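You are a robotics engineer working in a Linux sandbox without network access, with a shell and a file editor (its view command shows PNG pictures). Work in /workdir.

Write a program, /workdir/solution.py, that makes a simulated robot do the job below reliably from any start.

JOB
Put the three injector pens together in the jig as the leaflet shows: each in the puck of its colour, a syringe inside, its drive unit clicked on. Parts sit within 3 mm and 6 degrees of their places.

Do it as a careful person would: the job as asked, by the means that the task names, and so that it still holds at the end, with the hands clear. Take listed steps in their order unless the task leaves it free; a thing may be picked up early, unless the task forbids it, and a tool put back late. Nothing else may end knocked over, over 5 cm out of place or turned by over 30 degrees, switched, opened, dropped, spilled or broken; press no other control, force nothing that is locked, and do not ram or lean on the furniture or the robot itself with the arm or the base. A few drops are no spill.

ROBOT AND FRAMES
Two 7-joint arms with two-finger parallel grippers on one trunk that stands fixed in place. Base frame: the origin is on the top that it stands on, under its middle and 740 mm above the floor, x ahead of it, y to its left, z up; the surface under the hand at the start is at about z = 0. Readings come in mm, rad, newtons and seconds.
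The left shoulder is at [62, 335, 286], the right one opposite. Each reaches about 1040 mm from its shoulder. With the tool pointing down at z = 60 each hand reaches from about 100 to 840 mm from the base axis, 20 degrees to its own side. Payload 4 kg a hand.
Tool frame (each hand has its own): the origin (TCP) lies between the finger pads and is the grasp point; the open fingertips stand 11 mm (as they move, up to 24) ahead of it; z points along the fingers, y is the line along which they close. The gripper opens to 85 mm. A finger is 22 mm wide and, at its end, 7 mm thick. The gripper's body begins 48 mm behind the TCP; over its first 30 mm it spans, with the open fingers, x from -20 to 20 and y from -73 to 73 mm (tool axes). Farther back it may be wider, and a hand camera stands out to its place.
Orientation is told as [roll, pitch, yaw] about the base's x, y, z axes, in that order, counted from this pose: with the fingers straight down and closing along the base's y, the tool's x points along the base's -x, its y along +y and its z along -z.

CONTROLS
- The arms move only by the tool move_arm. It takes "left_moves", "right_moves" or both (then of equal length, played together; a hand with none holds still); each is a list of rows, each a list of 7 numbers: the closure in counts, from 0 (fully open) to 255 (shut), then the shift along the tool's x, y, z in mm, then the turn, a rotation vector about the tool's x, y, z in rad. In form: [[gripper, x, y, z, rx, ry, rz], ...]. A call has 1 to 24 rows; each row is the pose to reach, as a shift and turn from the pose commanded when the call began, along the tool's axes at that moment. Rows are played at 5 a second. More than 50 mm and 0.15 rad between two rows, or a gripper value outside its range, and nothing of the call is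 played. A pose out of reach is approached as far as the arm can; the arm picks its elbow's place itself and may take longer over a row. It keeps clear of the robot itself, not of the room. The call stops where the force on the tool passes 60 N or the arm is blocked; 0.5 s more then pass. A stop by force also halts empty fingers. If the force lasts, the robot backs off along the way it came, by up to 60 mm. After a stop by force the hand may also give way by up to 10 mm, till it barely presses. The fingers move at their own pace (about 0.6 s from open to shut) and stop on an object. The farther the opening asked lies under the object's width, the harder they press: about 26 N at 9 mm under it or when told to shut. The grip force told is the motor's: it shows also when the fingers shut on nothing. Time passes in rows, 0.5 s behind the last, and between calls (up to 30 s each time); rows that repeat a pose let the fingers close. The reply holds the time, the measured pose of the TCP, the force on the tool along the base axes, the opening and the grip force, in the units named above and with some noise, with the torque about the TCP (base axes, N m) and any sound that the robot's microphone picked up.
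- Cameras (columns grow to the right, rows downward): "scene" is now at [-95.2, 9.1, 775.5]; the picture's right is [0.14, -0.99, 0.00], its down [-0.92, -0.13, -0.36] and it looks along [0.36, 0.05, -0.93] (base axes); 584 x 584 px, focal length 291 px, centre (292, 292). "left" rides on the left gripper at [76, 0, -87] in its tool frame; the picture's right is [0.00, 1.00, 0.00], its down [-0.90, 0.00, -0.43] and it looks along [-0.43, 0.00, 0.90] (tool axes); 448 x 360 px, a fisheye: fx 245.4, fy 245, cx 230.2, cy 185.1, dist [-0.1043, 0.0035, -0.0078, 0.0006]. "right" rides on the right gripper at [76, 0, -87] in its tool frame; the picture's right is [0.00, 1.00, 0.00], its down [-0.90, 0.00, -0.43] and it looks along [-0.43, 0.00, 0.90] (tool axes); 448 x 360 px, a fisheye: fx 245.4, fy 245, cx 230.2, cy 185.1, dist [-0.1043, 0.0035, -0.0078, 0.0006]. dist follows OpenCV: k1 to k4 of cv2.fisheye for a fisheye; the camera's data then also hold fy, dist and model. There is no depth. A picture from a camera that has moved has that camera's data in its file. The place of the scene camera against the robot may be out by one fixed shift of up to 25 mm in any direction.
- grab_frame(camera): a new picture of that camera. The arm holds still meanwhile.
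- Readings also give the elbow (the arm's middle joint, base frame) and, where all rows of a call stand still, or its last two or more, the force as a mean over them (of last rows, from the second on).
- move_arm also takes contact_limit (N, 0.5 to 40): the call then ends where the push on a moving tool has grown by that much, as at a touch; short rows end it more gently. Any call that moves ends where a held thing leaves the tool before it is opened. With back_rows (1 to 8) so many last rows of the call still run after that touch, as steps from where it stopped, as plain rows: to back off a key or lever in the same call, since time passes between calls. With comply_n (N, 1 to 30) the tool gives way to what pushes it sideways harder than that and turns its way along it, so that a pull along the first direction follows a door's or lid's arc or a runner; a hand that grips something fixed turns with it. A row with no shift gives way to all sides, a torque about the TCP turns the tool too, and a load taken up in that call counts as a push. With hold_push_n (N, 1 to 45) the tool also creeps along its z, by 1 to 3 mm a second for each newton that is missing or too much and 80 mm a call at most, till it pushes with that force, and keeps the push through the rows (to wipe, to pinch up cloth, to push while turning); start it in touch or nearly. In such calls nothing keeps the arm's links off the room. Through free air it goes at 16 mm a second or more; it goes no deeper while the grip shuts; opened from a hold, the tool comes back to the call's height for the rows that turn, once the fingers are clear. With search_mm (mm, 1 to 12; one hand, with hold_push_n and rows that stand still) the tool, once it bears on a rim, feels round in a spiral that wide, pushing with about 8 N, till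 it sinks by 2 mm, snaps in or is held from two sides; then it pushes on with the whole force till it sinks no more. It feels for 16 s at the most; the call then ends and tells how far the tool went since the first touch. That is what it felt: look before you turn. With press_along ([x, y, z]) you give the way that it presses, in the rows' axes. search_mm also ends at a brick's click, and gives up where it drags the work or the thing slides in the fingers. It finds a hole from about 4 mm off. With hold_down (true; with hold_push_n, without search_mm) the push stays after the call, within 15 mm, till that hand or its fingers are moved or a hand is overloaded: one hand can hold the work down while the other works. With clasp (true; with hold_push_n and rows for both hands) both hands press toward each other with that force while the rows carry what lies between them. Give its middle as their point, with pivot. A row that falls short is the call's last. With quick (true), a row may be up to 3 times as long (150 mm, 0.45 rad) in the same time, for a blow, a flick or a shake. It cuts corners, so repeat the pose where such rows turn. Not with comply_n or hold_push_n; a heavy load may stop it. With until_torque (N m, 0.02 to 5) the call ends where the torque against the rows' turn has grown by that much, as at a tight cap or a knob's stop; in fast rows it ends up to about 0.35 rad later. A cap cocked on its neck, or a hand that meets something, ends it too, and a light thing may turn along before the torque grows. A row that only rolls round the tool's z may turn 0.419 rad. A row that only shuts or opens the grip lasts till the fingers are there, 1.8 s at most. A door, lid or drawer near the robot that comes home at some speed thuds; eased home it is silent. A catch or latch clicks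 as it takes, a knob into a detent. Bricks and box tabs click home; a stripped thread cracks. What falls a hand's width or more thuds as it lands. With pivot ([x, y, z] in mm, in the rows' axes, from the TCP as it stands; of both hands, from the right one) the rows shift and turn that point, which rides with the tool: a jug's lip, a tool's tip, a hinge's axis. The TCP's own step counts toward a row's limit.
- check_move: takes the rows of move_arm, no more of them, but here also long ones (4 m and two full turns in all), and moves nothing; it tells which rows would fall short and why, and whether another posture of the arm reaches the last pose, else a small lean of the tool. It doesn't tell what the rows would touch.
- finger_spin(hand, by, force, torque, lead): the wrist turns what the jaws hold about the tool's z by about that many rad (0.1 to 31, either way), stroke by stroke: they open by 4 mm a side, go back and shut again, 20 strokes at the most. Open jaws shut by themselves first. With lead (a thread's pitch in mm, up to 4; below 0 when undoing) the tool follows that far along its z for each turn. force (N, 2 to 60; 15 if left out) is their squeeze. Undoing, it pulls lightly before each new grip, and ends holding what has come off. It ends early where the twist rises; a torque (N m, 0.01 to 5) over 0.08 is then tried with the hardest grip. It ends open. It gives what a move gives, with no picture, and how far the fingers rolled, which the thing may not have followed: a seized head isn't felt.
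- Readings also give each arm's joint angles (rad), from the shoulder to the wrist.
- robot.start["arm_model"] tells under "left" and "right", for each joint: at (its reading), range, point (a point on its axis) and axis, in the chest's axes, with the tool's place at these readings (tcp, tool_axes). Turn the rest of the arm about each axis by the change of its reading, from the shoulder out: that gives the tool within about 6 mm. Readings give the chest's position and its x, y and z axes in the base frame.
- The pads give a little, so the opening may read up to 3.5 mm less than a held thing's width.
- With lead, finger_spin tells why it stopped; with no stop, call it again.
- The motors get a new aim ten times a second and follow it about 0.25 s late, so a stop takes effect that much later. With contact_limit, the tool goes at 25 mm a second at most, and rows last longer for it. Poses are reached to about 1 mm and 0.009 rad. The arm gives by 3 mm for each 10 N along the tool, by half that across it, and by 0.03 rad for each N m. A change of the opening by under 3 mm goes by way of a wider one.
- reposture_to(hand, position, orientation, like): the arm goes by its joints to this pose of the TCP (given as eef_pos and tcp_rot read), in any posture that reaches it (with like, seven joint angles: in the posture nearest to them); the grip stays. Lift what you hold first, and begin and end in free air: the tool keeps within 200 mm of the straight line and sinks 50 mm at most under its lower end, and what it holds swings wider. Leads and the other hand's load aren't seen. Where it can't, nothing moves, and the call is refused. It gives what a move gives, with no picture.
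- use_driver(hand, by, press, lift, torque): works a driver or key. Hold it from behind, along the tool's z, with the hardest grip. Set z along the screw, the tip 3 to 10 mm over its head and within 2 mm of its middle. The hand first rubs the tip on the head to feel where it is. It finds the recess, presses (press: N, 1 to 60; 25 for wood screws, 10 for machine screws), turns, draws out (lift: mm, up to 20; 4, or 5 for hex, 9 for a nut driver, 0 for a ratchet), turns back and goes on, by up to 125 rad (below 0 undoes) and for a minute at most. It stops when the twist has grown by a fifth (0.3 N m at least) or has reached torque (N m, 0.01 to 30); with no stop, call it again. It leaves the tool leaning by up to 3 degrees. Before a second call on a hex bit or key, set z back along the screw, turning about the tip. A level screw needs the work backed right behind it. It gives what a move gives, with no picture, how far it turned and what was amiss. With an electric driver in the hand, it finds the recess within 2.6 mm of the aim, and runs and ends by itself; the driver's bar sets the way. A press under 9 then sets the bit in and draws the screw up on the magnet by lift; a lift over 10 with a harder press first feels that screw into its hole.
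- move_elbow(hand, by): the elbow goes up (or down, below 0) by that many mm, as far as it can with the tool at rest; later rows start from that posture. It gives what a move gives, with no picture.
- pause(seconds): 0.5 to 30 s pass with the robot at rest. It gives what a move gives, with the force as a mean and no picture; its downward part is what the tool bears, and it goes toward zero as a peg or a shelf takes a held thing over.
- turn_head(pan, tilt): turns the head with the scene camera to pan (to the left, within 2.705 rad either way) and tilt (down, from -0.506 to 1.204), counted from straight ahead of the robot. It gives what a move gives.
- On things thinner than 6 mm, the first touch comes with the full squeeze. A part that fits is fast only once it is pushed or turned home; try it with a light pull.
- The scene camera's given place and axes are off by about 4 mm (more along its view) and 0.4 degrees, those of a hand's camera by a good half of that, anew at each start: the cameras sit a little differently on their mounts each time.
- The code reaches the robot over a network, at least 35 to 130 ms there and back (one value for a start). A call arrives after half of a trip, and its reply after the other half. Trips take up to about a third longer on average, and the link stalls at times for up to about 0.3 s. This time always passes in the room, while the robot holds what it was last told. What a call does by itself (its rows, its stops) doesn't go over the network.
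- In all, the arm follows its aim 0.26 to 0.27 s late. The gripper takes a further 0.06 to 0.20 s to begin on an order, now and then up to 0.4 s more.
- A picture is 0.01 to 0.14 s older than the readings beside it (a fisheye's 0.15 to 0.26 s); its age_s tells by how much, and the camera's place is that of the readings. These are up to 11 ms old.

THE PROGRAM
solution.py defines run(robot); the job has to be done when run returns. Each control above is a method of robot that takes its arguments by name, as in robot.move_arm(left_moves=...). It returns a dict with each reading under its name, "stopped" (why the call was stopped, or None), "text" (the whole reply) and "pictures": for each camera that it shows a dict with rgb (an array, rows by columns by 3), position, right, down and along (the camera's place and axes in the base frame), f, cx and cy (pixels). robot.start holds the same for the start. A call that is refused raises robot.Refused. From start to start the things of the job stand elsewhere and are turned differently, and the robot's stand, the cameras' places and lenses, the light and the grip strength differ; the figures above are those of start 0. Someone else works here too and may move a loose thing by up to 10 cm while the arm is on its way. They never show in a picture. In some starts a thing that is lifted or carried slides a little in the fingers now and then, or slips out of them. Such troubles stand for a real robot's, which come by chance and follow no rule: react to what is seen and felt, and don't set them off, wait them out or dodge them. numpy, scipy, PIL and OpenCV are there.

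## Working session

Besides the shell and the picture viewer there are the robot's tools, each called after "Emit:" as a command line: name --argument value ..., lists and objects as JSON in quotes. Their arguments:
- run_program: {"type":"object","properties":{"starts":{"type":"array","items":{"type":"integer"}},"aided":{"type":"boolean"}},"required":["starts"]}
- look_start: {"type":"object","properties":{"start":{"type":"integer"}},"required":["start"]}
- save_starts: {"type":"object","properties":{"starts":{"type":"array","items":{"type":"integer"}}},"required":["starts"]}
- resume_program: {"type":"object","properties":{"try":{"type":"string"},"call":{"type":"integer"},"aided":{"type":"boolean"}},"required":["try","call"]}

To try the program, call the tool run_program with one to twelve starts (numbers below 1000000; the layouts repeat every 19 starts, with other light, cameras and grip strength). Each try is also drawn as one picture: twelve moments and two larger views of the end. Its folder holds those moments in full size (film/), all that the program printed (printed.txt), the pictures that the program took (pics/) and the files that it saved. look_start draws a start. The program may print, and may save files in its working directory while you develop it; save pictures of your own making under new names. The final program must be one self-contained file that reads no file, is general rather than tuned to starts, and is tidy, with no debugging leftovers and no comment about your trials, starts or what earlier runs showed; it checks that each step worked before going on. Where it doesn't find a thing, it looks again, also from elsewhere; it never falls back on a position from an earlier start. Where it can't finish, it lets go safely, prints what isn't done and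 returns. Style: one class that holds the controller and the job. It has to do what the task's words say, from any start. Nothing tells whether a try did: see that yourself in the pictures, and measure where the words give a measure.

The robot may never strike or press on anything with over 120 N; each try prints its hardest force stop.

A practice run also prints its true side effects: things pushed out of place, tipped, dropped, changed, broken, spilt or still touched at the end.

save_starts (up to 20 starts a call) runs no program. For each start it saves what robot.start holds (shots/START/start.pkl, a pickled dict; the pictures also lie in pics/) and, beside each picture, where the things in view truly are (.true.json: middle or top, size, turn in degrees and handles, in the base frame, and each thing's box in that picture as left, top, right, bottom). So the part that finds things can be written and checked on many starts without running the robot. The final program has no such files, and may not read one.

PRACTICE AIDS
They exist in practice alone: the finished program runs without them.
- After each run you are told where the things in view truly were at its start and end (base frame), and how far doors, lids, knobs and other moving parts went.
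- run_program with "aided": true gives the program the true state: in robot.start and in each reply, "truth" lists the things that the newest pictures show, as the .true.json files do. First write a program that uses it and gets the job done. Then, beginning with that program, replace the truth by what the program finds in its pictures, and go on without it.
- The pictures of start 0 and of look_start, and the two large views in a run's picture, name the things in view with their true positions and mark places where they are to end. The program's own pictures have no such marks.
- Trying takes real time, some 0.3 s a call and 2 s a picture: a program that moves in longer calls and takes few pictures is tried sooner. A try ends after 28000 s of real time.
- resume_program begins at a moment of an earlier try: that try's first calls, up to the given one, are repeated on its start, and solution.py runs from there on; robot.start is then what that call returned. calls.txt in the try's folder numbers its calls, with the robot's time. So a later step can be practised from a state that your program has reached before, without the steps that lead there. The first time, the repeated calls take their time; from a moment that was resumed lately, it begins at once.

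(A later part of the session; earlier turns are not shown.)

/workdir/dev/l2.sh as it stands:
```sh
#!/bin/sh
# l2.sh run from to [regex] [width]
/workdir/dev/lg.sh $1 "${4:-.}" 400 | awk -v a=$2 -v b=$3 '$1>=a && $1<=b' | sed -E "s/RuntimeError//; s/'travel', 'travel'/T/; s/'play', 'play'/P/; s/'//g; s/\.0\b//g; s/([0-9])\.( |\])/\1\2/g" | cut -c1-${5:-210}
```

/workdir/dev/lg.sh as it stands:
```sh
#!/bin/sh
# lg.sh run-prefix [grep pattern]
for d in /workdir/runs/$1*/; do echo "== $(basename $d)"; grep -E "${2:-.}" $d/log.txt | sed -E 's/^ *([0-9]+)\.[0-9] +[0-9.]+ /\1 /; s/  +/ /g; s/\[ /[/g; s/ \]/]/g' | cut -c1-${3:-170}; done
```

```bash
cd /workdir && for s in 13 5 8 11 14; do dev/l2.sh 022_start$s 0 9999 'play failed|reach.*row.*row|blocked' 260 | sed -E 's/(left|right) hand out of reach, approached as far as the arm can: //; s/ \(1 is at the shoulder\)//' | head -${N:-8}; echo; done
```

```text
863 r >> stopped in row 2 (right hand): the arm was blocked (forearm on something outside)
863 r play failed 1 from [242 -107 180.9] to [242 -107 180.9] at [243.8 -107.3 188.6] q [0.2 0.8 -0 1.8 -0.6 1.7 -0.3] [0.2 0.8 -0 1.8 -0.6 1.6 -0.3] want [0.3 0.8 0 1.8 -0.6 1.6 -0.3]
863 r MISHAP fit (syringe,) teal (stopped in row 2 (right hand): the arm was blocked (forearm on something outside); the commanded pose is now the measured one) [fit, line_up, view_of_rim, line, P, play]
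1035 r >> row 1 (row 1: joint 4 at its end; short by 27 mm and 0.052 rad)
1035 r play failed 49 from [379.8 -590.8 296] to [218.9 322.1 138.9] at [253.6 303.2 296.4] q [-0.3 0.3 0.5 1.6 -0.1 1.3 -0.7] [1.3 1.1 -1.1 0 1.1 2 0.1] want [0.2 0.3 0 1.5 -0 1.3 -0.4]
1188 r >> row 19 (row 19: joint 4 at its end; short by 5 mm and 0.017 rad)
1188 r play failed 48 from [379.6 -589.5 295.4] to [217.5 319.7 136.2] at [255.8 301.5 300.3] q [-0.2 0.3 0.6 1.6 -0.2 1.3 -0.7] [1.3 1.1 -0.2 0.1 0.1 2 -0] want [0.3 0.3 0 1.5 0 1.3 -0.5]

667 l >> row 4 (row 4: the arm would meet the robots body; short by 3 mm and 0.14 rad)
667 l play failed 67 from [120.2 -159.6 148] to [76.1 -168.2 87.5] at [102.1 -172.8 414.6] q [1.1 0.7 -0.5 1.6 0.4 1 1.7] [1.9 0.7 0.6 0.6 0.1 2.1 -0.8] want [1.5 0.5 0 0.8 0.1 1.9 1.1]
879 l >> row 4 (row 4: the arm would meet the robots body; short by 3 mm and 0.14 rad)
879 l play failed 67 from [119.9 -159.8 148.2] to [75.6 -168.4 87.5] at [102.8 -173.1 414.1] q [1.2 0.6 -0.4 1.6 0.3 1 1.8] [1.9 0.7 0.5 0.6 0.2 2.1 -0.8] want [1.5 0.5 0 0.8 0.1 1.9 1.1]
1091 l >> row 5 (row 5: the arm would meet the robots body; short by 2 mm and 0.122 rad)
1091 l play failed 68 from [118.5 -162.3 148.1] to [77 -168.3 88.9] at [100.5 -172.2 414.7] q [1.3 0.6 -0.3 1.6 0.2 1 2] [1.9 0.7 0.6 0.6 0.1 2 -0.8] want [1.5 0.5 0 0.8 0.1 1.9 1.3]
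1301 l >> row 2 (row 2: the arm would meet the robots body; short by 2 mm and 0.105 rad)
1301 l play failed 66 from [120.4 -156.3 147.3] to [75.6 -168.6 87] at [104.2 -172.9 414.1] q [1.2 0.6 -0.3 1.6 0.2 1 1.6] [1.9 0.7 0.6 0.6 0.1 2 -0.8] want [1.5 0.5 0 0.8 0.2 1.9 0.9]

872 r >> row 14 (row 14: joint 6 at its end; short by 23 mm and 0.017 rad)
872 r play failed 52 from [378.5 -590.3 305.3] to [171.8 305.4 223.6] at [450.2 102.1 415.7] q [-0.3 0.3 0.5 1.6 -0.1 1.3 -0.7] [0.8 0.8 0 0.3 -0 2.1 -1.7] want [0.1 0.5 0 0.9 -0 1.8 -1.2]
1010 r >> row 14 (row 14: joint 6 at its end; short by 23 mm and 0.017 rad)
1010 r play failed 52 from [380.2 -590.5 304.8] to [173.3 305.8 221.3] at [449.1 103.4 417.5] q [-0.3 0.3 0.6 1.6 -0.2 1.3 -0.7] [0.8 0.8 0 0.3 -0 2 -1.7] want [0.1 0.5 0 0.9 0 1.8 -1.3]
1153 r >> row 14 (row 14: joint 6 at its end; short by 12 mm and 0.017 rad)
1153 r play failed 52 from [380.5 -590.2 305.8] to [172.3 306.5 221.1] at [440.1 113.3 413.7] q [-0.2 0.3 0.6 1.6 -0.2 1.3 -0.7] [0.9 0.8 -0 0.3 0 2.1 -1.7] want [0.1 0.5 0 0.9 -0 1.8 -1.3]
1291 r >> row 14 (row 14: joint 6 at its end; short by 35 mm and 0.035 rad)
1291 r play failed 52 from [381.1 -590.7 305] to [171.2 307.7 219.6] at [456.1 93.4 418.6] q [-0.2 0.3 0.6 1.6 -0.2 1.3 -0.7] [0.8 0.8 -0 0.3 0 2 -1.6] want [0.1 0.5 0 0.9 0 1.8 -1.3]

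636 l >> row 14 (row 14: the arm would meet the other arm; short by 3 mm and 0 rad)
636 l play failed 35 from [148.1 -161.3 226.1] to [414.2 -392.8 111.8] at [238.3 -254.4 412.5] q [1.7 0.9 -0.1 1.2 0.8 1.7 -2.4] [1.7 0.8 0 0.7 0.9 1.8 -1.6] want [1.5 0.9 0 0.5 0.8 1.5 -1.2]
1426 l >> row 8 (row 8: the arm would meet the robots body; short by 7 mm and 0 rad)
1426 l play failed 69 from [135 -100.1 225.4] to [318.6 5 237.3] at [134.1 -100.6 410.9] q [1.8 0.8 -0.1 1.3 0.7 1.8 -2.6] [1.9 0.7 0.3 1 0.6 2 -2.1] want [1.5 0.6 0 0.7 0.5 2 -1.2]
1428 l >> row 2 (row 2: the arm would meet the robots body; short by 4 mm and 0 rad)
1428 l play failed 48 from [134 -100.6 412.3] to [438.8 260 100.4] at [133.9 -100.7 410.3] q [1.9 0.7 0.3 1 0.6 2 -2.1] [1.9 0.7 0.3 1 0.6 2 -2.1] want [0.8 0.4 0 1.1 0.3 1.2 -1.9]
1430 l >> row 2 (row 2: the arm would meet the robots body; short by 6 mm and 0 rad)
1430 l play failed 45 from [133.9 -100.7 412.4] to [414.5 287 100.4] at [133.9 -100.7 410.3] q [1.9 0.7 0.3 1 0.6 2 -2.1] [1.9 0.7 0.3 1 0.6 2 -2.1] want [0.7 0.5 0 0.9 0 1.6 -1.5]

344 r >> row 1 (row 1: the arm would meet the other arm; short by 8 mm and 0.052 rad)
344 r play failed 2 from [311.8 92.5 132.5] to [313.8 100.7 142.8] at [310.2 87.2 127.1] q [1.4 1 -0.2 1.4 0.8 1.6 -2.6] [1.4 1 -0.2 1.3 0.8 1.6 -2.6] want [1.4 1 0 1.1 0.6 1.7 -2.5]
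352 r >> row 15 (row 15: the arm would meet the robots body; short by 5 mm and 0 rad)
352 r play failed 27 from [311.1 87.7 226.4] to [146.4 133.4 110.8] at [162 131.2 412.9] q [1.4 0.9 -0.2 1.3 0.8 1.7 -2.4] [1.9 0.7 0.4 0.8 0.6 2.1 -1.9] want [1.8 0.8 0 1.1 0.7 1.9 -2.3]
```

```bash
cd /workdir && dev/l2.sh 022_start14 800 1900 'DROP|MISHAP|PICK|RAKE|inspect|held|put_|failed|stopped|set_down|rake|measure.*sh |neck|heard' 200 | head -60
```

```text
867 l neck open True
914 l neck open True
944 l inspect #118 <sy [342.2 -80.9 15.7] ax(0.98 -0.15 0.13) s0.35> <sy [343.8 -81.4 18] ax(0.98 -0.15 0.16) s0.34> err[-1.2 -1.4 2] tilt 81/88
944 l RAKE <sy [343.8 -81.4 18] ax(0.98 -0.15 0.16) s0.34> left [-90 0 0] gap 7 cost 3.7 pitch 90 contact [0 0 28.6] s 16 lean 9
978 l rake purple -> <sy [253.5 -81.4 17.6] ax(0.97 -0.16 0.16) s0.37>
997 l MISHAP fit (syringe,) purple (the syringe is not where it seemed to be) [fit, fetch, advance, inspect, inspect]
1109 r neck open True
1161 l neck open True
1207 l inspect #149 <sy [307.6 -84.6 7.9] ax(0.99 -0.12 0.10) s0.29> <sy [304.2 -84 13.4] ax(0.98 -0.13 0.14) s0.29> err[-2.8 0 2.4] tilt 82/79
1207 l PICK <sy [304.2 -84 13.4] ax(0.98 -0.13 0.14) s0.29> left gap 25 cost 3.3 pitch -110 contact [5.9 0 20.9] s 50 lean 28
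1239 l held #153 <sy [250.3 -84 51.3] ax(0.99 0.17 -0.00) s0.39> dfoot [0.7 -0.1 0.5] daxis [0 -0.1 0.1] err[-2.7 -1 1.3] tilt 90/86 gap 10.5 
1245 l set_down purple -> <sy [248.6 -85.4 7.4] ax(0.99 0.17 -0.01)>
1275 l inspect #156 <sy [248.6 -85.4 7.4] ax(0.99 0.17 -0.01)> <sy [250.3 -87.9 3.7] ax(0.98 0.16 0.11) s0.33> err[-1.7 -0.9 -2.3] tilt 83/88
1275 l PICK <sy [250.3 -87.9 3.7] ax(0.98 0.16 0.11) s0.33> left gap 25 cost 9.2 pitch -52 contact [-7.8 0 20.5] s 50 lean 31
1305 l held #160 <sy [367.9 -136.4 185] ax(-0.06 0.01 1.00) s0.42> dfoot [-2.9 -1 2.3] daxis [2.3 0.9 -2.8] err[2.9 -0.4 -1] tilt 4/5 gap 10.7 
1305 l measure #160 <psh [368.6 -135.2 55] s0.38> d [-0.2 0.4 0] err[-1.4 -0.2 0] tilt 0/0
1326 l put_syringe_in purple -> True foot [367 -133.4 67.8]
1327 l >> heard: thud
1333 l measure #161 <psh [368.4 -135.5 55] s0.43> d [-0.4 0 0] err[-1.6 -0.5 0] tilt 0/0
1333 l neck open True
1333 l MISHAP fit (syringe,) purple (the syringe is not seen in its place) [fit]
1438 r neck open True
1487 l neck open True
1519 l inspect #187 <sy [290.6 -78 8.3] ax(-0.92 0.38 0.02) s0.35> <sy [290.7 -77.9 8.2] ax(-0.93 0.38 0.03) s0.33> err[-0.3 -0.9 2.2] tilt 88/88
1519 l PICK <sy [290.7 -77.9 8.2] ax(-0.93 0.38 0.03) s0.33> right gap 25 cost 10.4 pitch -52 contact [-7.8 0 20.5] s 50 lean 38
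1566 r held #191 <sy [369.4 -135.5 186.4] ax(-0.16 0.13 0.98) s0.39> dfoot [-7.6 -0.5 6.9] daxis [8.1 -0 -8.4] err[-0.6 -0.5 -0.6] tilt 12/1 gap 10.6 
1568 r held #193 <sy [368.3 -136.2 184.5] ax(-0.00 0.00 1.00) s0.40> dfoot [0.1 -0.1 0.5] daxis [0.1 0.2 -0.1] err[0.3 -1.2 -0.5] tilt 0/10 gap 10.6 
1568 r measure #193 <psh [369 -134.7 55] s0.43> d [0.3 0.8 0] err[-1 0.3 0] tilt 0/0
1591 r put_syringe_in purple -> False foot [367.5 -135.3 80.1]
1595 r held #195 <sy [367.6 -136.6 185.2] ax(0.00 -0.01 1.00) s0.40> dfoot [-0.1 -0.2 -0.4] daxis [-0.1 0.1 0.1] err[-0.4 -0.6 -0.8] tilt 0/13 gap 10.6 
1595 r measure #195 <psh [368.8 -134.9 55] s0.42> d [0.1 0.6 0] err[-0.2 0.1 0] tilt 0/0
1615 r put_syringe_in purple -> False foot [368.4 -135.4 80.3]
1620 r held #197 <sy [366.5 -135.7 185.2] ax(0.07 -0.06 1.00) s0.40> dfoot [3.6 0.3 -3.7] daxis [-3.8 -0.1 3.6] err[-0.5 -0.7 -0.8] tilt 5/20 gap 10.6 
1623 r held #199 <sy [368 -137.2 182.9] ax(0.00 -0.00 1.00) s0.40> dfoot [0.1 -0.1 -0.5] daxis [-0.1 -0.2 0.1] err[0 -0.2 -0.1] tilt 0/14 gap 10.6 
1623 r measure #199 <psh [368.9 -135 55] s0.41> d [0.3 0.5 0] err[-1.1 -0 0] tilt 0/0
1643 r put_syringe_in purple -> False foot [369.7 -136.5 80.2]
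1649 r held #201 <sy [368.5 -136 186.2] ax(-0.01 0.12 0.99) s0.42> dfoot [-5.2 -0 3.1] daxis [5.3 0.1 -4.8] err[-0.5 -2 0.2] tilt 7/19 gap 10.6 
1652 r held #203 <sy [367.6 -137.6 183.8] ax(0.00 -0.00 1.00) s0.42> dfoot [0 0 0.6] daxis [-0.1 0.2 0.1] err[-0.4 -2.6 -0.2] tilt 0/26 gap 10.6 
1652 r measure #203 <psh [369.3 -134.9 55] s0.45> d [0.7 0.6 0] err[-0.7 0.1 0] tilt 0/0
1662 r put_syringe_in purple -> True foot [368.4 -133.6 67.2]
1663 r >> heard: thud
1668 r measure #204 <psh [368.7 -134.7 55] s0.40> d [0 0.8 0] err[-1.3 0.3 0] tilt 0/0
1668 r neck open True
1668 r MISHAP fit (syringe,) purple (the syringe is not seen in its place) [fit]
1763 l neck open True
1804 l neck open True
1832 l inspect #230 <sy [211.3 -247.8 6.6] ax(-0.89 -0.46 0.05) s0.35> <sy [211.2 -248.2 6.3] ax(-0.89 -0.45 0.11) s0.37> err[-0.8 -0.2 0.3] tilt 84/88
1832 l PICK <sy [211.2 -248.2 6.3] ax(-0.89 -0.45 0.11) s0.37> left gap 25 cost 6.2 pitch 110 contact [-5.9 0 20.9] s 62 lean 26
1861 l held #234 <sy [249.7 -55.8 50.5] ax(-0.77 -0.64 -0.01) s0.39> dfoot [-0.1 -0 -1] daxis [-0.2 0 0.6] err[-0.3 0.2 0.5] tilt 91/94 gap 10.9 
1868 l set_down purple -> <sy [249.4 -54.8 10.4] ax(-0.77 -0.64 -0.01)>
1891 l inspect #237 <sy [249.4 -54.8 10.4] ax(-0.77 -0.64 -0.01)> <sy [250.2 -55.4 5.9] ax(-0.75 -0.65 0.09) s0.36> err[-0.8 -0.4 -0.1] tilt 85/88
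1891 l PICK <sy [250.2 -55.4 5.9] ax(-0.75 -0.65 0.09) s0.36> left gap 25 cost 5.6 pitch 42 contact [7.4 0 21] s 50 lean 43
```

```bash
cd /workdir && dev/l2.sh 022_start5 330 620 'DROP|MISHAP|PICK|RAKE|inspect|held|put_|failed|stopped|set_down|rake|measure.*sh |neck|heard' 200 | head -24;  dev/l2.sh 022_start2 130 1000 'DROP|MISHAP|PICK.*ax|RAKE|inspect|held.*sy|put_s|failed|stopped|set_down|rake|neck' 200 | head -40
```

```text
331 r measure #43 <psh [305.2 216.6 57] s0.49> d [1.2 -0.4 0] err[-0.8 0.6 0] tilt 0/0
341 r held #45 <psh [218.9 -84.3 124.1] ax(0.01 -0.00 1.00) s0.51> dfoot [-0.6 -0.1 0.1] daxis [0.5 -0.1 -0.1] err[-1.1 -0.3 0.1] tilt 1/0 gap 19.9 
347 r put_shell_in purple -> True foot [218.9 -85.1 10.2]
350 r measure #46 <psh [218.7 -85.6 55] s0.35> d [-0.6 -1 0] err[-2.3 -0.6 0] tilt 0/0
350 r PICK <sy [159.1 269.6 52] s0.40> right gap 35 cost 0.9 pitch -15 contact [0 0 7] s 79 lean 15
363 r DROP <sy [159.2 270.5 126.5] ax(-0.00 0.00 1.00) s0.40>
365 r MISHAP fit (syringe,) orange (dropped on purpose) [fit, line_up, view_of_rim, T, play]
411 r neck open True
411 r neck open True
411 r PICK <sy [158.6 270 52] s0.41> right gap 35 cost 2.1 pitch -15 contact [0 0 7] s 79 lean 15
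445 r held #62 <sy [217.7 84.5 185.5] ax(0.03 -0.00 1.00) s0.44> dfoot [-2.5 0.1 0.7] daxis [1.5 -0 -0.4] err[-2.3 0.5 -0.5] tilt 2/0 gap 14.1 
445 r measure #62 <osh [219.5 85.2 55] s0.36> d [0.2 0.6 0] err[-0.5 0.2 0] tilt 0/0
464 r put_syringe_in orange -> True foot [218.8 83.6 41.6]
467 r >> heard: thud
469 r measure #63 <osh [219.4 85.4 55] s0.39> d [0.1 0.8 0] err[-0.6 0.4 0] tilt 0/0
469 r neck open True
469 r MISHAP fit (syringe,) orange (the syringe is not seen in its place) [fit]
570 l neck open True
615 l neck open True
191 l put_shell_in orange -> True foot [318.9 -14.3 9]
208 l DROP <tsh [245.1 182.2 153.2] ax(0.00 -0.00 1.00) s0.40>
210 l MISHAP fit (shell,) teal (dropped on purpose) [fit, line_up, view_of_rim, T, play]
338 r inspect #42 <tsh [214.9 74.6 11] ax(0.75 -0.66 -0.02) s0.41> <tsh [214.8 74.7 10.8] ax(0.75 -0.66 -0.03) s0.41> err[-1.2 -0.3 0.8] tilt 92/91
338 r PICK <tsh [214.8 74.7 10.8] ax(0.75 -0.66 -0.03) s0.41> right gap 35 cost 9.2 pitch -52 contact [-6.9 0 19.1] s 50 lean 41
376 r put_shell_in teal -> True foot [318.7 -100.3 12]
409 r put_shell_in purple -> True foot [319.2 -185.8 10.5]
427 r DROP <sy [321.8 38.8 196.4] ax(0.00 0.00 1.00) s0.42>
429 r MISHAP fit (syringe,) orange (dropped on purpose) [fit, line_up, view_of_rim, T, play]
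474 r neck open True
474 r neck open True
524 r neck open True
555 r inspect #70 <sy [365.9 52.5 8.1] ax(0.65 -0.76 -0.01) s0.32> <sy [366.7 51.7 6.6] ax(0.64 -0.77 0.05) s0.32> err[-1.3 0.7 0.6] tilt 87/88
555 r PICK <sy [366.7 51.7 6.6] ax(0.64 -0.77 0.05) s0.32> right gap 25 cost 11 pitch -42 contact [-7.4 0 21] s 62 lean 45
596 r held #74 <sy [317.2 -17.5 185.8] ax(-0.01 0.03 1.00) s0.37> dfoot [0.7 0.7 -1.3] daxis [-1.5 0.1 1.4] err[-0.8 -0.5 -0.2] tilt 2/3 gap 10.7 
602 r put_syringe_in orange -> True foot [319 -14.4 55.1]
609 r neck open False
627 r held #79 <sy [314 -103.5 185.5] ax(-0.01 -0.00 1.00) s0.44> dfoot [-0.2 0.3 0.1] daxis [-0.3 -0 0] err[-1 -1.5 -0.5] tilt 0/0 gap 14.6 
633 r put_syringe_in teal -> True foot [319.4 -101.3 40.1]
638 r neck open False
655 r held #84 <sy [315 -188.4 184.2] ax(0.01 -0.01 1.00) s0.44> dfoot [-0.4 -0.8 -0.6] daxis [0 0.8 0] err[-1 -1.4 0.2] tilt 1/1 gap 13.9 
662 r put_syringe_in purple -> True foot [317.6 -183.3 41.3]
667 r neck open False
679 r DROP <odr [245.5 -103.8 164.5] ax(-0.00 0.00 1.00) s0.38>
681 r MISHAP fit (drive,) orange (dropped on purpose) [fit, line_up, view_of_rim, T, play]
801 l inspect #103 <odr [236.8 -69.7 10.7] ax(-0.93 0.36 0.02) s0.52> <odr [236.6 -69.6 10.5] ax(-0.93 0.36 0.02) s0.52> err[-0.4 -0.6 -0.5] tilt 89/90
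801 l PICK <odr [236.6 -69.6 10.5] ax(-0.93 0.36 0.02) s0.52> left gap 35 cost 3 pitch 90 contact [0 0 14.7] s 50 lean 1
831 l set_down orange -> <odr [190.1 -117.9 11.4] ax(-0.99 0.17 -0.02)>
853 l inspect #110 <odr [190.1 -117.9 11.4] ax(-0.99 0.17 -0.02)> <odr [189.9 -117.4 10.1] ax(-0.99 0.17 0.01) s0.52> err[-0.1 -0.4 0.1] tilt 89/90
853 l PICK <odr [189.9 -117.4 10.1] ax(-0.99 0.17 0.01) s0.52> left gap 35 cost 8.8 pitch -52 contact [-6.9 0 19.1] s 50 lean 38
897 l set_down orange -> <odr [219 62.9 37] s0.41>
```

```bash
cd /workdir; ls; wc -l src/*; cat build.sh; ls dev; cat src/p0*
```

```text
__pycache__
build.sh
dev
pics
runs
shots
solution.py
src
start0
  230 src/p0_head.py
   29 src/p1_camera.py
  157 src/p2_motion.py
  198 src/p3_plan.py
  207 src/p4_vision.py
  265 src/p5_find.py
  346 src/p6_job.py
 1432 total
#!/bin/sh
# build.sh [dev [extra.py]]
cd /workdir; cat src/p[0-6]_*.py > /tmp/final.py
if [ "$1" = dev ]; then python - "$2" <<'P'
import sys
w=open('/workdir/dev/wrap.py').read()
if sys.argv[1]: w=w.replace('#EXTRA',open('/workdir/dev/'+sys.argv[1]).read())
open('/workdir/solution.py','w').write(open('/tmp/final.py').read()+w)
P
else cp /tmp/final.py solution.py; fi
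python -m py_compile solution.py && wc -l /tmp/final.py
a1.py
a2.py
axes.pkl
base.py
cal0.npy
cam.py
crop.py
ds.py
e1.py
e2.py
e3.py
e4.py
e5.py
e6.py
e7.py
e8.py
e9.py
ed.py
fit1.py
kin.py
l2.sh
lg.sh
lines.py
mk.sh
mont.py
mounts.pkl
off.py
q.py
src_old
src_v2
t1.py
t2.py
t3.py
t4.py
tr.py
tr2.py
tr3.py
tr4.py
u1.py
u2.py
u3.py
u4.py
u5.py
u6.py
u7.py
u8.py
u9.py
v0.py
v1.py
v10.py
v11.py
v12.py
v13.py
v14.py
v15.py
v2.py
v3.py
v4.py
v5.py
v6.py
v7.py
v8.py
v9.py
vt.py
wrap.py
x_drop.py
x_tmp.py
"""Assemble three injector pens in their jig with a two-armed robot.

The hand cameras survey the table, and outline models of the parts are fitted to their pictures.
The leaflet's order is followed: all shells, all syringes, all drive units. Each part is measured
again before it is gripped and before it is put in, goes in under a force limit, and is checked
afterwards. After any mishap the table is surveyed anew and the step is repeated.

Lengths are in mm and angles in rad, in the base frame unless said otherwise. Every part is a
body of revolution; its pose is its foot (the end that is down in the finished pen) and its axis.
"""
from types import SimpleNamespace as Record

import cv2
import numpy as np
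from scipy.optimize import least_squares
from scipy.spatial.transform import Rotation

X, Y, UP = np.eye(3)
DOWN = np.diag([-1.0, 1.0, -1.0])  # the tool's axes with the fingers straight down
YAWS = np.radians(np.arange(0, 360, 10))
EASY, BLOCKED = 10.0, 100.0  # costs: the most of an easy move, and the least of one that cannot be made

# The robot.
SIDE = {"left": 1, "right": -1}
SHOULDER = {hand: np.array([60.0, 330.0 * side, 286.0]) for hand, side in SIDE.items()}
UPPER_ARM, FOREARM, WRIST = 420.8, 314.3, 309.5
LENS, GAZE = np.array([76.0, 0.0, -87.0]), np.array([-0.26, 0.0, 0.97])  # tool frame; past the fingers
# Poses (x, y, z, yaw) of the left hand, mirrored for the right: where it waits, and surveys from.
PARK = (380, 590, 295, -1.6)
SURVEY = (PARK, (450, 250, 295, 3.1), (340, 340, 295, 1.8), (330, 30, 295, 1.6), (280, -170, 295, 1.4),
          (280, -170, 295, -2.1))

# The things of the job.
STEPS = ("shell", "syringe", "drive")
COLOURS = ("orange", "teal", "purple")
SORTS = (*((kind, colour) for kind in ("shell", "drive") for colour in COLOURS), ("syringe", None))
LENGTH = {"shell": 90.0, "syringe": 80.0, "drive": 74.0, "puck": 24.0, "cup": 16.0, "tube": 36.0, "peg": 12.0}
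RADIUS = {"shell": 10.5, "syringe": 5.5, "drive": 10.5, "puck": 22.5, "cup": 15.2, "tube": 9.7, "peg": 8.0}
BAND = {"drive": (54.0, 74.0), "shell": (0.0, 38.0), "syringe": (79.0, 80.0)}  # the telling stretch
FLANGE, NECK, BORE = 7.3, 8.3, 8.7  # radii: a syringe's flange, a shell's neck, a drive unit's bore
PLATE, BOARD = 10.0, 12.0  # tops of the jig's plate and of the two boards
HIDDEN = {None: 0.0, "puck": 24.0, "cup": 16.0, "tube": 38.0}  # how much of a part its holder hides
SEAT = {"shell": 10.0, "syringe": 22.0, "drive": 88.0}  # heights of the feet in a finished pen
RIM = {"shell": 34.0, "syringe": 100.0, "drive": 100.0}  # heights of the rims that the feet pass
SEEN, SURE = 0.2, 0.28  # scores: the least of a thing that is there, and one that leaves no doubt
# The boards: half length and width, and the rows of holders on them.
BOARDS = (((105, 70), {"cup": -35, "tube": 35}), ((105, 40), {"peg": 0}))
HOLDER_PITCH = 70.0
MAT = 580.0  # how far the plain mat reaches to either side of the jig
LEAFLET = Record(half_width=210.0, height=268.0, lean=0.47)

# Looks against the bare table (log brightness, log red/green, log blue/green) and their spreads.
LOOK = {"orange": ((-0.2, 0.68, -0.8), (0.7, 0.22, 0.35)),
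        "teal": ((-0.4, -0.65, -0.09), (0.7, 0.26, 0.12)),
        "purple": ((-0.4, 0.44, 0.48), (0.7, 0.16, 0.19)),
        "white": ((0.1, 0.13, -0.135), (0.35, 0.04, 0.04)),
        "cream": ((0.05, 0.15, -0.17), (0.4, 0.04, 0.04)),
        "frosted": ((0.0, 0.11, -0.125), (0.28, 0.04, 0.04)),
        "flange": ((0.17, 0.07, -0.125), (0.13, 0.03, 0.03)),
        "glass": ((-0.12, 0.07, -0.13), (0.22, 0.05, 0.05)),
        "streak": ((-0.2, 0.07, -0.11), (0.28, 0.06, 0.06)),
        "rubber": ((-0.4, 0.11, -0.125), (0.22, 0.04, 0.045))}
# Outlines. A line is a stretch of both sides, or the near or far half of a rim that faces the top or
# the foot. It has a height, a radius and a material, and its shading: how much a step in brightness
# toward the material speaks for it, and how much a bright ridge does.
LINES = {
    "shell": [("sides", (0, 38), 10.5, "colour", -0.1, 0.1), ("sides", (38, 78), 10.5, "frosted", 0.05, 0.05),
              ("sides", (78, 90), 8.2, "frosted", 0.0, 0.0), ("near foot", 0, 10.5, "colour", 0.1, -0.1),
              ("far foot", 0, 10.5, "colour", 0.0, 0.0), ("near top", 38, 10.5, "colour", -0.25, 0.05),
              ("near top", 78, 9.5, "frosted", -0.1, 0.15), ("near top", 90, 7.2, "frosted", -0.05, 0.2),
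              ("far top", 90, 7.2, "frosted", -0.1, 0.3)],
    "syringe": [("sides", (0, 24), 4.0, "rubber", -0.05, -0.2), ("sides", (24, 62), 5.4, "glass", -0.1, -0.3),
                ("sides", (62, 73), 5.0, "rubber", -0.15, 0.05), ("near foot", 0, 4.0, "rubber", 0.0, -0.15),
                ("far foot", 0, 4.0, "rubber", -0.05, -0.15), ("near top", 24, 4.0, "rubber", -0.3, 0.05),
                ("near foot", 62, 4.6, "rubber", -0.2, 0.2), ("near top", 73, 4.6, "rubber", 0.15, 0.1),
                ("near foot", 79, 7.3, "flange", 0.4, -0.05), ("far top", 80, 7.3, "flange", 0.25, 0.05)],
    "drive": [("sides", (0, 54), 10.5, "white", 0.1, 0.2), ("sides", (54, 74), 10.5, "colour", -0.1, 0.25),
              ("near foot", 0, 10.5, "white", 0.05, -0.15), ("far foot", 0, 10.5, "white", 0.0, -0.05),
              ("near foot", 54, 10.5, "colour", -0.2, -0.05), ("near top", 73, 10.2, "colour", 0.15, -0.05),
              ("far top", 73, 10.2, "colour", -0.15, 0.15)],
    "puck": [("sides", (0, 24), 22.5, "colour", 0.0, -0.05), ("near foot", 0, 22.5, "colour", -0.1, 0.05),
             ("near top", 24, 22.5, "colour", -0.1, 0.0), ("far top", 24, 22.5, "colour", 0.0, 0.0),
             ("near top", 24, 11.7, "colour", 0.0, 0.0)],
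    "cup": [("sides", (0, 16), 15.2, "cream", 0.0, -0.05), ("near foot", 0, 15.2, "cream", 0.0, -0.1),
            ("near top", 16, 11.5, "cream", -0.2, 0.1), ("far top", 16, 15.2, "cream", 0.0, 0.0)],
    "tube": [("sides", (0, 36), 9.7, "cream", 0.0, -0.05), ("near foot", 0, 9.7, "cream", 0.0, -0.2),
             ("near top", 36, 5.9, "cream", -0.05, 0.05), ("far top", 36, 9.7, "cream", 0.0, 0.0)]}


def norm(v):
    return np.sqrt(np.einsum("...i,...i", v, v))


def unit(v):
    return v / np.maximum(norm(v), 1e-9)[..., None]


def turn(vector):
    return Rotation.from_rotvec(vector).as_matrix()


def rotvec(matrix):
    return Rotation.from_matrix(matrix).as_rotvec()


def swing(a, b):
    """The shortest turn that takes direction a to direction b."""
    normal = np.cross(a, b)
    return unit(normal) * np.arctan2(norm(normal), a @ b)


def level(angle):
    """The level direction of that bearing."""
    return np.stack([np.cos(angle), np.sin(angle), np.zeros_like(angle)], -1)


def eased(rows):
    """Shares of a way that takes so many rows at full speed, begun and ended gently."""
    count = int(np.ceil(rows + 2)) if rows > 0.05 else 0
    speeds = np.minimum(np.minimum(np.arange(count), np.arange(count)[::-1]) + 1, 3)
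    return np.cumsum(speeds) / max(speeds.sum(), 1)


def frame(yaw, pitch=0.0):
    """The base's axes, pitched about y and then yawed."""
    return Rotation.from_euler("ZY", np.stack(np.broadcast_arrays(yaw, pitch), -1)).as_matrix()


def tool(yaw, pitch=0.0):
    """The tool's axes: fingers down, pitched about the closing line, then yawed."""
    return frame(yaw, pitch) @ DOWN


def bearing(v):
    return np.arctan2(v[..., 1], v[..., 0])


def changed(record, **changes):
    return Record(**{**vars(record), **changes})


def upright(kind, colour, foot):
    return Record(kind=kind, colour=colour, foot=foot, axis=UP, holder=None)


def seated(kind, puck):
    """A part of this kind as it is to end in that puck."""
    return Record(kind=kind, colour=None if kind == "syringe" else puck.colour, foot=np.array([*puck.foot[:2], SEAT[kind]]),
                  axis=UP, holder="puck" if kind == "shell" else None)


def middle(part):
    return part.foot + part.axis * LENGTH[part.kind] / 2


def reversed_part(part):
    """The part turned end for end."""
    return changed(part, foot=part.foot + part.axis * LENGTH[part.kind], axis=-part.axis)


def carried(part, place, axes):
    """A part that is given in the tool frame, with the tool at this pose."""
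    return changed(part, foot=place + axes @ part.foot, axis=axes @ part.axis)


def in_tool(part, place, axes):
    """The reverse of `carried`."""
    return changed(part, foot=(part.foot - place) @ axes, axis=part.axis @ axes)


def fingertip(gap):
    """How far the fingertips stand ahead of the TCP at this opening."""
    return 11 + 0.92 * (np.sqrt(57.15 ** 2 - (gap / 2 - 4.6) ** 2) - 42.8)


def hand_spheres(gap):
    """The hand, its camera and the wrist as spheres (x, y, z, radius) in the tool frame."""
    h, tip = gap / 2, fingertip(gap)
    half = [(x, h + 3.5, tip - z, 4) for x in (-7, 0, 7) for z in (4, 12, 20, 28, 36)]
    half += [(x, y, tip, 0) for x in (-11, 11) for y in (h, h + 7)]
    half += [(x, h + 9, tip - z, 6) for x in (-4, 4) for z in (22, 34)]
    for t in np.linspace(0, 1, 4):
        half += [(x, h + 8 + t * (4.7 - h), tip - 45 + t * (-32 - tip), 7) for x in (-13, 13)]
        half += [(x, h + 25 + t * (37 - h), tip - 49 + t * (-31 - tip), 7) for x in (-7, 7)]
    half += [(0, h + 16, tip - 46, 9), (0, 18, -68, 20), (0, 48, -80, 14), (62, 22, -165, 26)]
    body = [(0, 0, -68, 20), (0, 0, -110, 40), (76, 0, -97, 24), (48, 0, -118, 18)]
    body += [(0, 0, z, 48) for z in (-160, -210, -260, -310)]
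    return np.vstack([half, np.array(half) * (1, -1, 1, 1), body])


def joints(hand, place, axes):
    """The arm's joint angles for tool poses, with the elbow up, and the room that is left.

    A room of 1 or more is comfortable; below 0 the pose is out of bounds.
    """
    reach = place - WRIST * axes[..., 2] - SHOULDER[hand]
    span, azimuth, side = norm(reach), bearing(reach), SIDE[hand]
    c = np.clip(span, 120, 734)
    elbow = np.arccos((c * c - UPPER_ARM ** 2 - FOREARM ** 2) / (2 * UPPER_ARM * FOREARM))
    lift = np.arccos(reach[..., 2] / span) - np.arccos((UPPER_ARM ** 2 + c * c - FOREARM ** 2) / (2 * UPPER_ARM * c))
    m = np.swapaxes(frame(azimuth, lift + elbow), -1, -2) @ axes * (-1, -1, 1)
    twist, bend = side * np.arctan2(m[..., 1, 2], m[..., 0, 2]), np.arccos(np.clip(m[..., 2, 2], -1, 1))
    roll = side * np.arctan2(m[..., 2, 1], -m[..., 2, 0])
    room = np.min([(span - 255) / 80, (722 - span) / 60, (lift + 0.1) / 0.35, (2.0 - abs(azimuth)) / 0.5,
                   (1.7 - abs(twist)) / 0.5, (bend - 0.3) / 0.3, (1.95 - bend) / 0.3, (2.65 - abs(roll)) / 0.6], axis=0)
    return np.stack([-side * azimuth, lift, 0 * span, elbow, twist, bend, roll], -1), room


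def outline(lines):
    """Points on a part's outline, in axes whose x points at the camera and whose z is the part's.

    Each has a tangent (with the material on its left), the end that must face the camera for
    the point to show (0 if it always shows), and the material and shading of its line.
    """
    rows = []
    for shape, height, radius, material, *shading in lines:
        if shape == "sides":
            for z in np.linspace(height[0] + 2, height[1] - 2, int(np.ptp(height) / 5) + 1):
                rows += [((0, side * radius, z), (0, 0, side), 0, material, shading) for side in (1, -1)]
        else:
            half, end, count = (1 if "near" in shape else -1), (1 if "top" in shape else -1), 2 * np.ceil(radius / 2.2)
            for x, y, _ in half * level(np.pi * ((np.arange(count) + 0.5) / count - 0.5)):
                tangent = half * end * np.array([y, -x, 0])
                rows.append(((radius * x, radius * y, height), tangent, end * (half < 0), material, shading))
    points, tangents, ends, materials, shading = zip(*rows)
    return Record(points=np.float32(points), tangents=np.float32(tangents), ends=np.array(ends),
                  materials=materials, shading=np.float32(shading))


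OUTLINE = {kind: outline(lines) for kind, lines in LINES.items()}
```

```bash
cd /workdir; cat src/p1*; cat src/p2*
```

```text
def project(view, points):
    """Pixels of these points in a hand camera's fisheye picture."""
    q = (np.float32(points) - np.float32(view.place)) @ np.float32(view.axes)
    spread = norm(q[..., :2]) + 1e-6
    angle = np.minimum(np.arctan2(spread, q[..., 2]), 1.35)
    bent = angle * np.polyval(view.lens, angle * angle)
    return q[..., :2] * (bent / spread)[..., None] * view.focal + view.centre


def sample(image, pixels):
    return cv2.remap(image, np.float32(pixels), None, cv2.INTER_LINEAR)


def tones(rgb):
    """Log brightness and the two log colour ratios of table-relative colours."""
    r, g, b = (np.log(rgb[..., channel] + 0.07) for channel in range(3))
    return np.stack([(r + g + b) / 3 - 0.07, r - g, b - g], -1)


def likeness(tone, look):
    """How well tones fit a look, from 0 to 1."""
    return np.exp(-0.5 * norm((tone - look[..., 0, :]) / look[..., 1, :]) ** 2)


CELL = 2.5
TABLE = np.stack(np.meshgrid(np.arange(20, 780, CELL), np.arange(-590, 590, CELL), [0.0]), -1)[:, :, 0]
SLIDING = np.array([[1.0, 0, 0, 1, 0, 0], [0, 1, 0, 0, 1, 0]])  # the freedom of a thing that stands


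class PenAssembler:
    """The controller and the job. One hand works at a time; the other waits at the side.

    A step that goes wrong raises RuntimeError.
    """

    def __init__(self, robot):
        self.robot, self.state = robot, robot.start
        self.random = np.random.default_rng(0)
        self.hand, self.gap = "left", 85.0
        self.aimed = self.pose()  # the pose that the working hand was last told
        self.mount = {}  # per hand: how its camera truly sits
        self.views = []  # what was seen in and since the last survey
        self.first_views = []  # the first survey's views, without the parts
        self.wall = 560.0  # how far ahead the arms may go; cautious until the wall is found
        self.leaflet, self.slabs, self.holders = None, [], []
        self.pucks = {}
        self.loose = []  # parts that are still to be fitted
        self.fitted = {}  # (kind, colour of the pen): part
        self.clicked = set()  # the colours of the pens whose drive unit has clicked on
        self.pen = None  # the colour of the pen in work
        self.held = None  # the part in the hand, in the tool frame
        self.unsure = False  # whether a mishap has left the state of the table unknown
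        self.unease = dict.fromkeys(SIDE, 0.0)  # grows as a hand fails, and makes plans vary

    # ------------------------------------------------------------------ moving

    def reading(self, name):
        return np.array(self.state[f"{self.hand}_{name}"], float)

    def pose(self):
        return self.reading("eef_pos"), Rotation.from_euler("xyz", self.reading("tcp_rot")).as_matrix() @ DOWN

    def take_reply(self, reply):
        """Keep the readings of a call that moved the arm, and count on from where it now is."""
        self.state = reply
        self.aimed = self.pose()
        snapped = any(line.startswith("heard") and "snap" in line for line in reply["text"].splitlines())
        if snapped and self.held and self.held.kind == "drive":
            self.clicked.add(self.held.colour)

    def play(self, poses, rest=0, **feel):
        """Move the hand through the poses, one a row. Tells whether a touch ended the move."""
        poses = list(poses) + [poses[-1]] * rest
        counts = np.interp(self.gap, [0, 35.5, 52.6, 85], [255, 150, 100, 0])
        for first in range(0, len(poses), 20):
            (origin, basis), batch = self.aimed, poses[first:first + 20]
            rows = np.array([[counts, *(place - origin) @ basis, *rotvec(basis.T @ axes)] for place, axes in batch])
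            self.take_reply(self.robot.move_arm(**{f"{self.hand}_moves": rows.tolist()}, **feel))
            stopped = self.state["stopped"]
            if stopped and (not feel or "left the tool" in stopped):
                raise RuntimeError(stopped)
            if stopped or "hold_push_n" in feel:
                return True
            (place, axes), (goal, goal_axes) = self.pose(), batch[-1]
            slip, twist = place - goal, rotvec(axes @ goal_axes.T)
            if norm(slip) < 3 and norm(twist) < 0.03:
                self.aimed = goal + 0.3 * slip, turn(0.3 * twist) @ goal_axes
            elif norm(slip) > 12 or norm(twist) > 0.1:
                raise RuntimeError("the arm fell short of its aim")
        return False

    def line(self, place, axes=None, step=25.0, rest=0, **feel):
        """Move straight to a pose. Tells whether a touch ended the move."""
        origin, basis = self.aimed
        twist = np.zeros(3) if axes is None else rotvec(axes @ basis.T)
        count = int(np.ceil(max(norm(place - origin) / step, norm(twist) / 0.09, 1)))
        shares = np.arange(1, count + 1) / count
        return self.play([(origin + (place - origin) * t, turn(twist * t) @ basis) for t in shares], rest, **feel)

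    def rise(self, height, **options):
        return self.line(self.aimed[0] + UP * height, **options)

    def settle(self, place, axes):
        """Move to a pose nearby, and once or twice more if the hand is not right there."""
        for _ in range(3):
            self.line(place, axes, step=12, rest=1)
            if norm((self.pose()[0] - place) * (1, 1, 0.5)) < 0.7:
                break

    def press(self, force, **feel):
        """Push straight down with that force."""
        self.play([self.aimed], rest=8, hold_push_n=force, press_along=(-self.aimed[1][2]).tolist(), **feel)

    def set_fingers(self, gap):
        self.gap = gap
        self.play([self.aimed], rest=2)

    def polar(self, place, axes, roll):
        """A pose as the wrist's bearing and distance from the shoulder, the tool's yaw and its lean.

        Of the yaws that differ by full turns, the one that goes with this wrist roll is given.
        """
        reach = place - WRIST * axes[:, 2] - SHOULDER[self.hand]
        lean = swing(-UP, axes[:, 2])
        about = bearing(reach) + np.pi - SIDE[self.hand] * roll
        yaw = about + (bearing(turn(-lean) @ -axes[:, 0]) - about + np.pi) % (2 * np.pi) - np.pi
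        return np.array([bearing(reach), norm(reach[:2]), yaw, *lean[:2]])

    def travel(self, place, axes):
        """Go to a pose: straight up, round the shoulder above everything and short of the wall, and straight down."""
        origin, basis = self.aimed
        start = self.polar(origin, basis, self.reading("joint angles")[6])
        change = self.polar(place, axes, joints(self.hand, place, axes)[0][6]) - start

        def arc(shares):
            azimuth, radius, yaw, *lean = (start + np.outer(shares, change)).T
            turns = turn(np.c_[(*lean, 0 * yaw)]) @ tool(yaw)
            return SHOULDER[self.hand] + radius[:, None] * level(azimuth) + WRIST * turns[..., 2], turns

        length = 20 * norm(np.diff(arc(np.linspace(0, 1, 21))[0][:, :2], axis=0)).max()
        length = np.hypot(length, place[2] - origin[2])
        shares = eased(max(length / 38, (abs(change[2]) + 1.4 * norm(change[3:])) / 0.115, 0.1))
        (places, turns), spheres = arc(shares), self.spheres()
        beyond = self.overreach(places, turns, spheres)
        places[:, 0] -= np.maximum(beyond - max(beyond[0], beyond[-1], 0), 0)
        lowest = (turns[:, 2] @ spheres[:, :3].T - spheres[:, 3]).min()
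        for height in np.arange(118 - lowest, 420, 12):
            up, down = max(height - origin[2], 0), max(height - place[2], 0)
            places[:, 2] = np.interp(shares, (0, 1), (origin[2] + up, place[2] + down))
            if self.clearance(places, turns, spheres).min() > 12:
                break
        path = [(origin + UP * up * t, basis) for t in eased(up / 36)]
        path += zip(places, turns)
        path += [(place + UP * down * (1 - t), axes) for t in eased(down / 36)]
        self.play(path, rest=1)
        if 0.6 < abs(self.reading("joint angles")[2]) < 1.4:
            self.take_reply(self.robot.move_elbow(hand=self.hand, by=200))
            self.line(place, axes, rest=1)

    def station(self, x, y, z, yaw):
        side = SIDE[self.hand]
        return np.array([x, y * side, z], float), tool(yaw * side)

    def unfold(self):
        """Lift the hand high, draw it in, and take it to its own side with the elbow up."""
        self.rise(380 - self.aimed[0][2])
        self.line((SHOULDER[self.hand] + 350 * level(bearing(self.aimed[0] - SHOULDER[self.hand]))) * (1, 1, 0) + 380 * UP, step=30)
        place, axes = self.station(400, 560, 380, 3.7 - 1.5 * np.sign(self.reading("joint angles")[6]))
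        self.take_reply(self.robot.reposture_to(
            hand=self.hand, position=place.tolist(), like=joints(self.hand, place, axes)[0].tolist(),
            orientation=Rotation.from_matrix(axes @ DOWN).as_euler("xyz").tolist()))

    def park(self):
        self.gap = 0.0
        if abs(self.reading("joint angles")[2]) > 1.4:
            self.unfold()
        self.travel(*self.station(*PARK))

    def use(self, hand):
        """Make this hand the working one."""
        if hand != self.hand:
            self.park()
            self.hand = hand
            self.aimed = self.pose()
```

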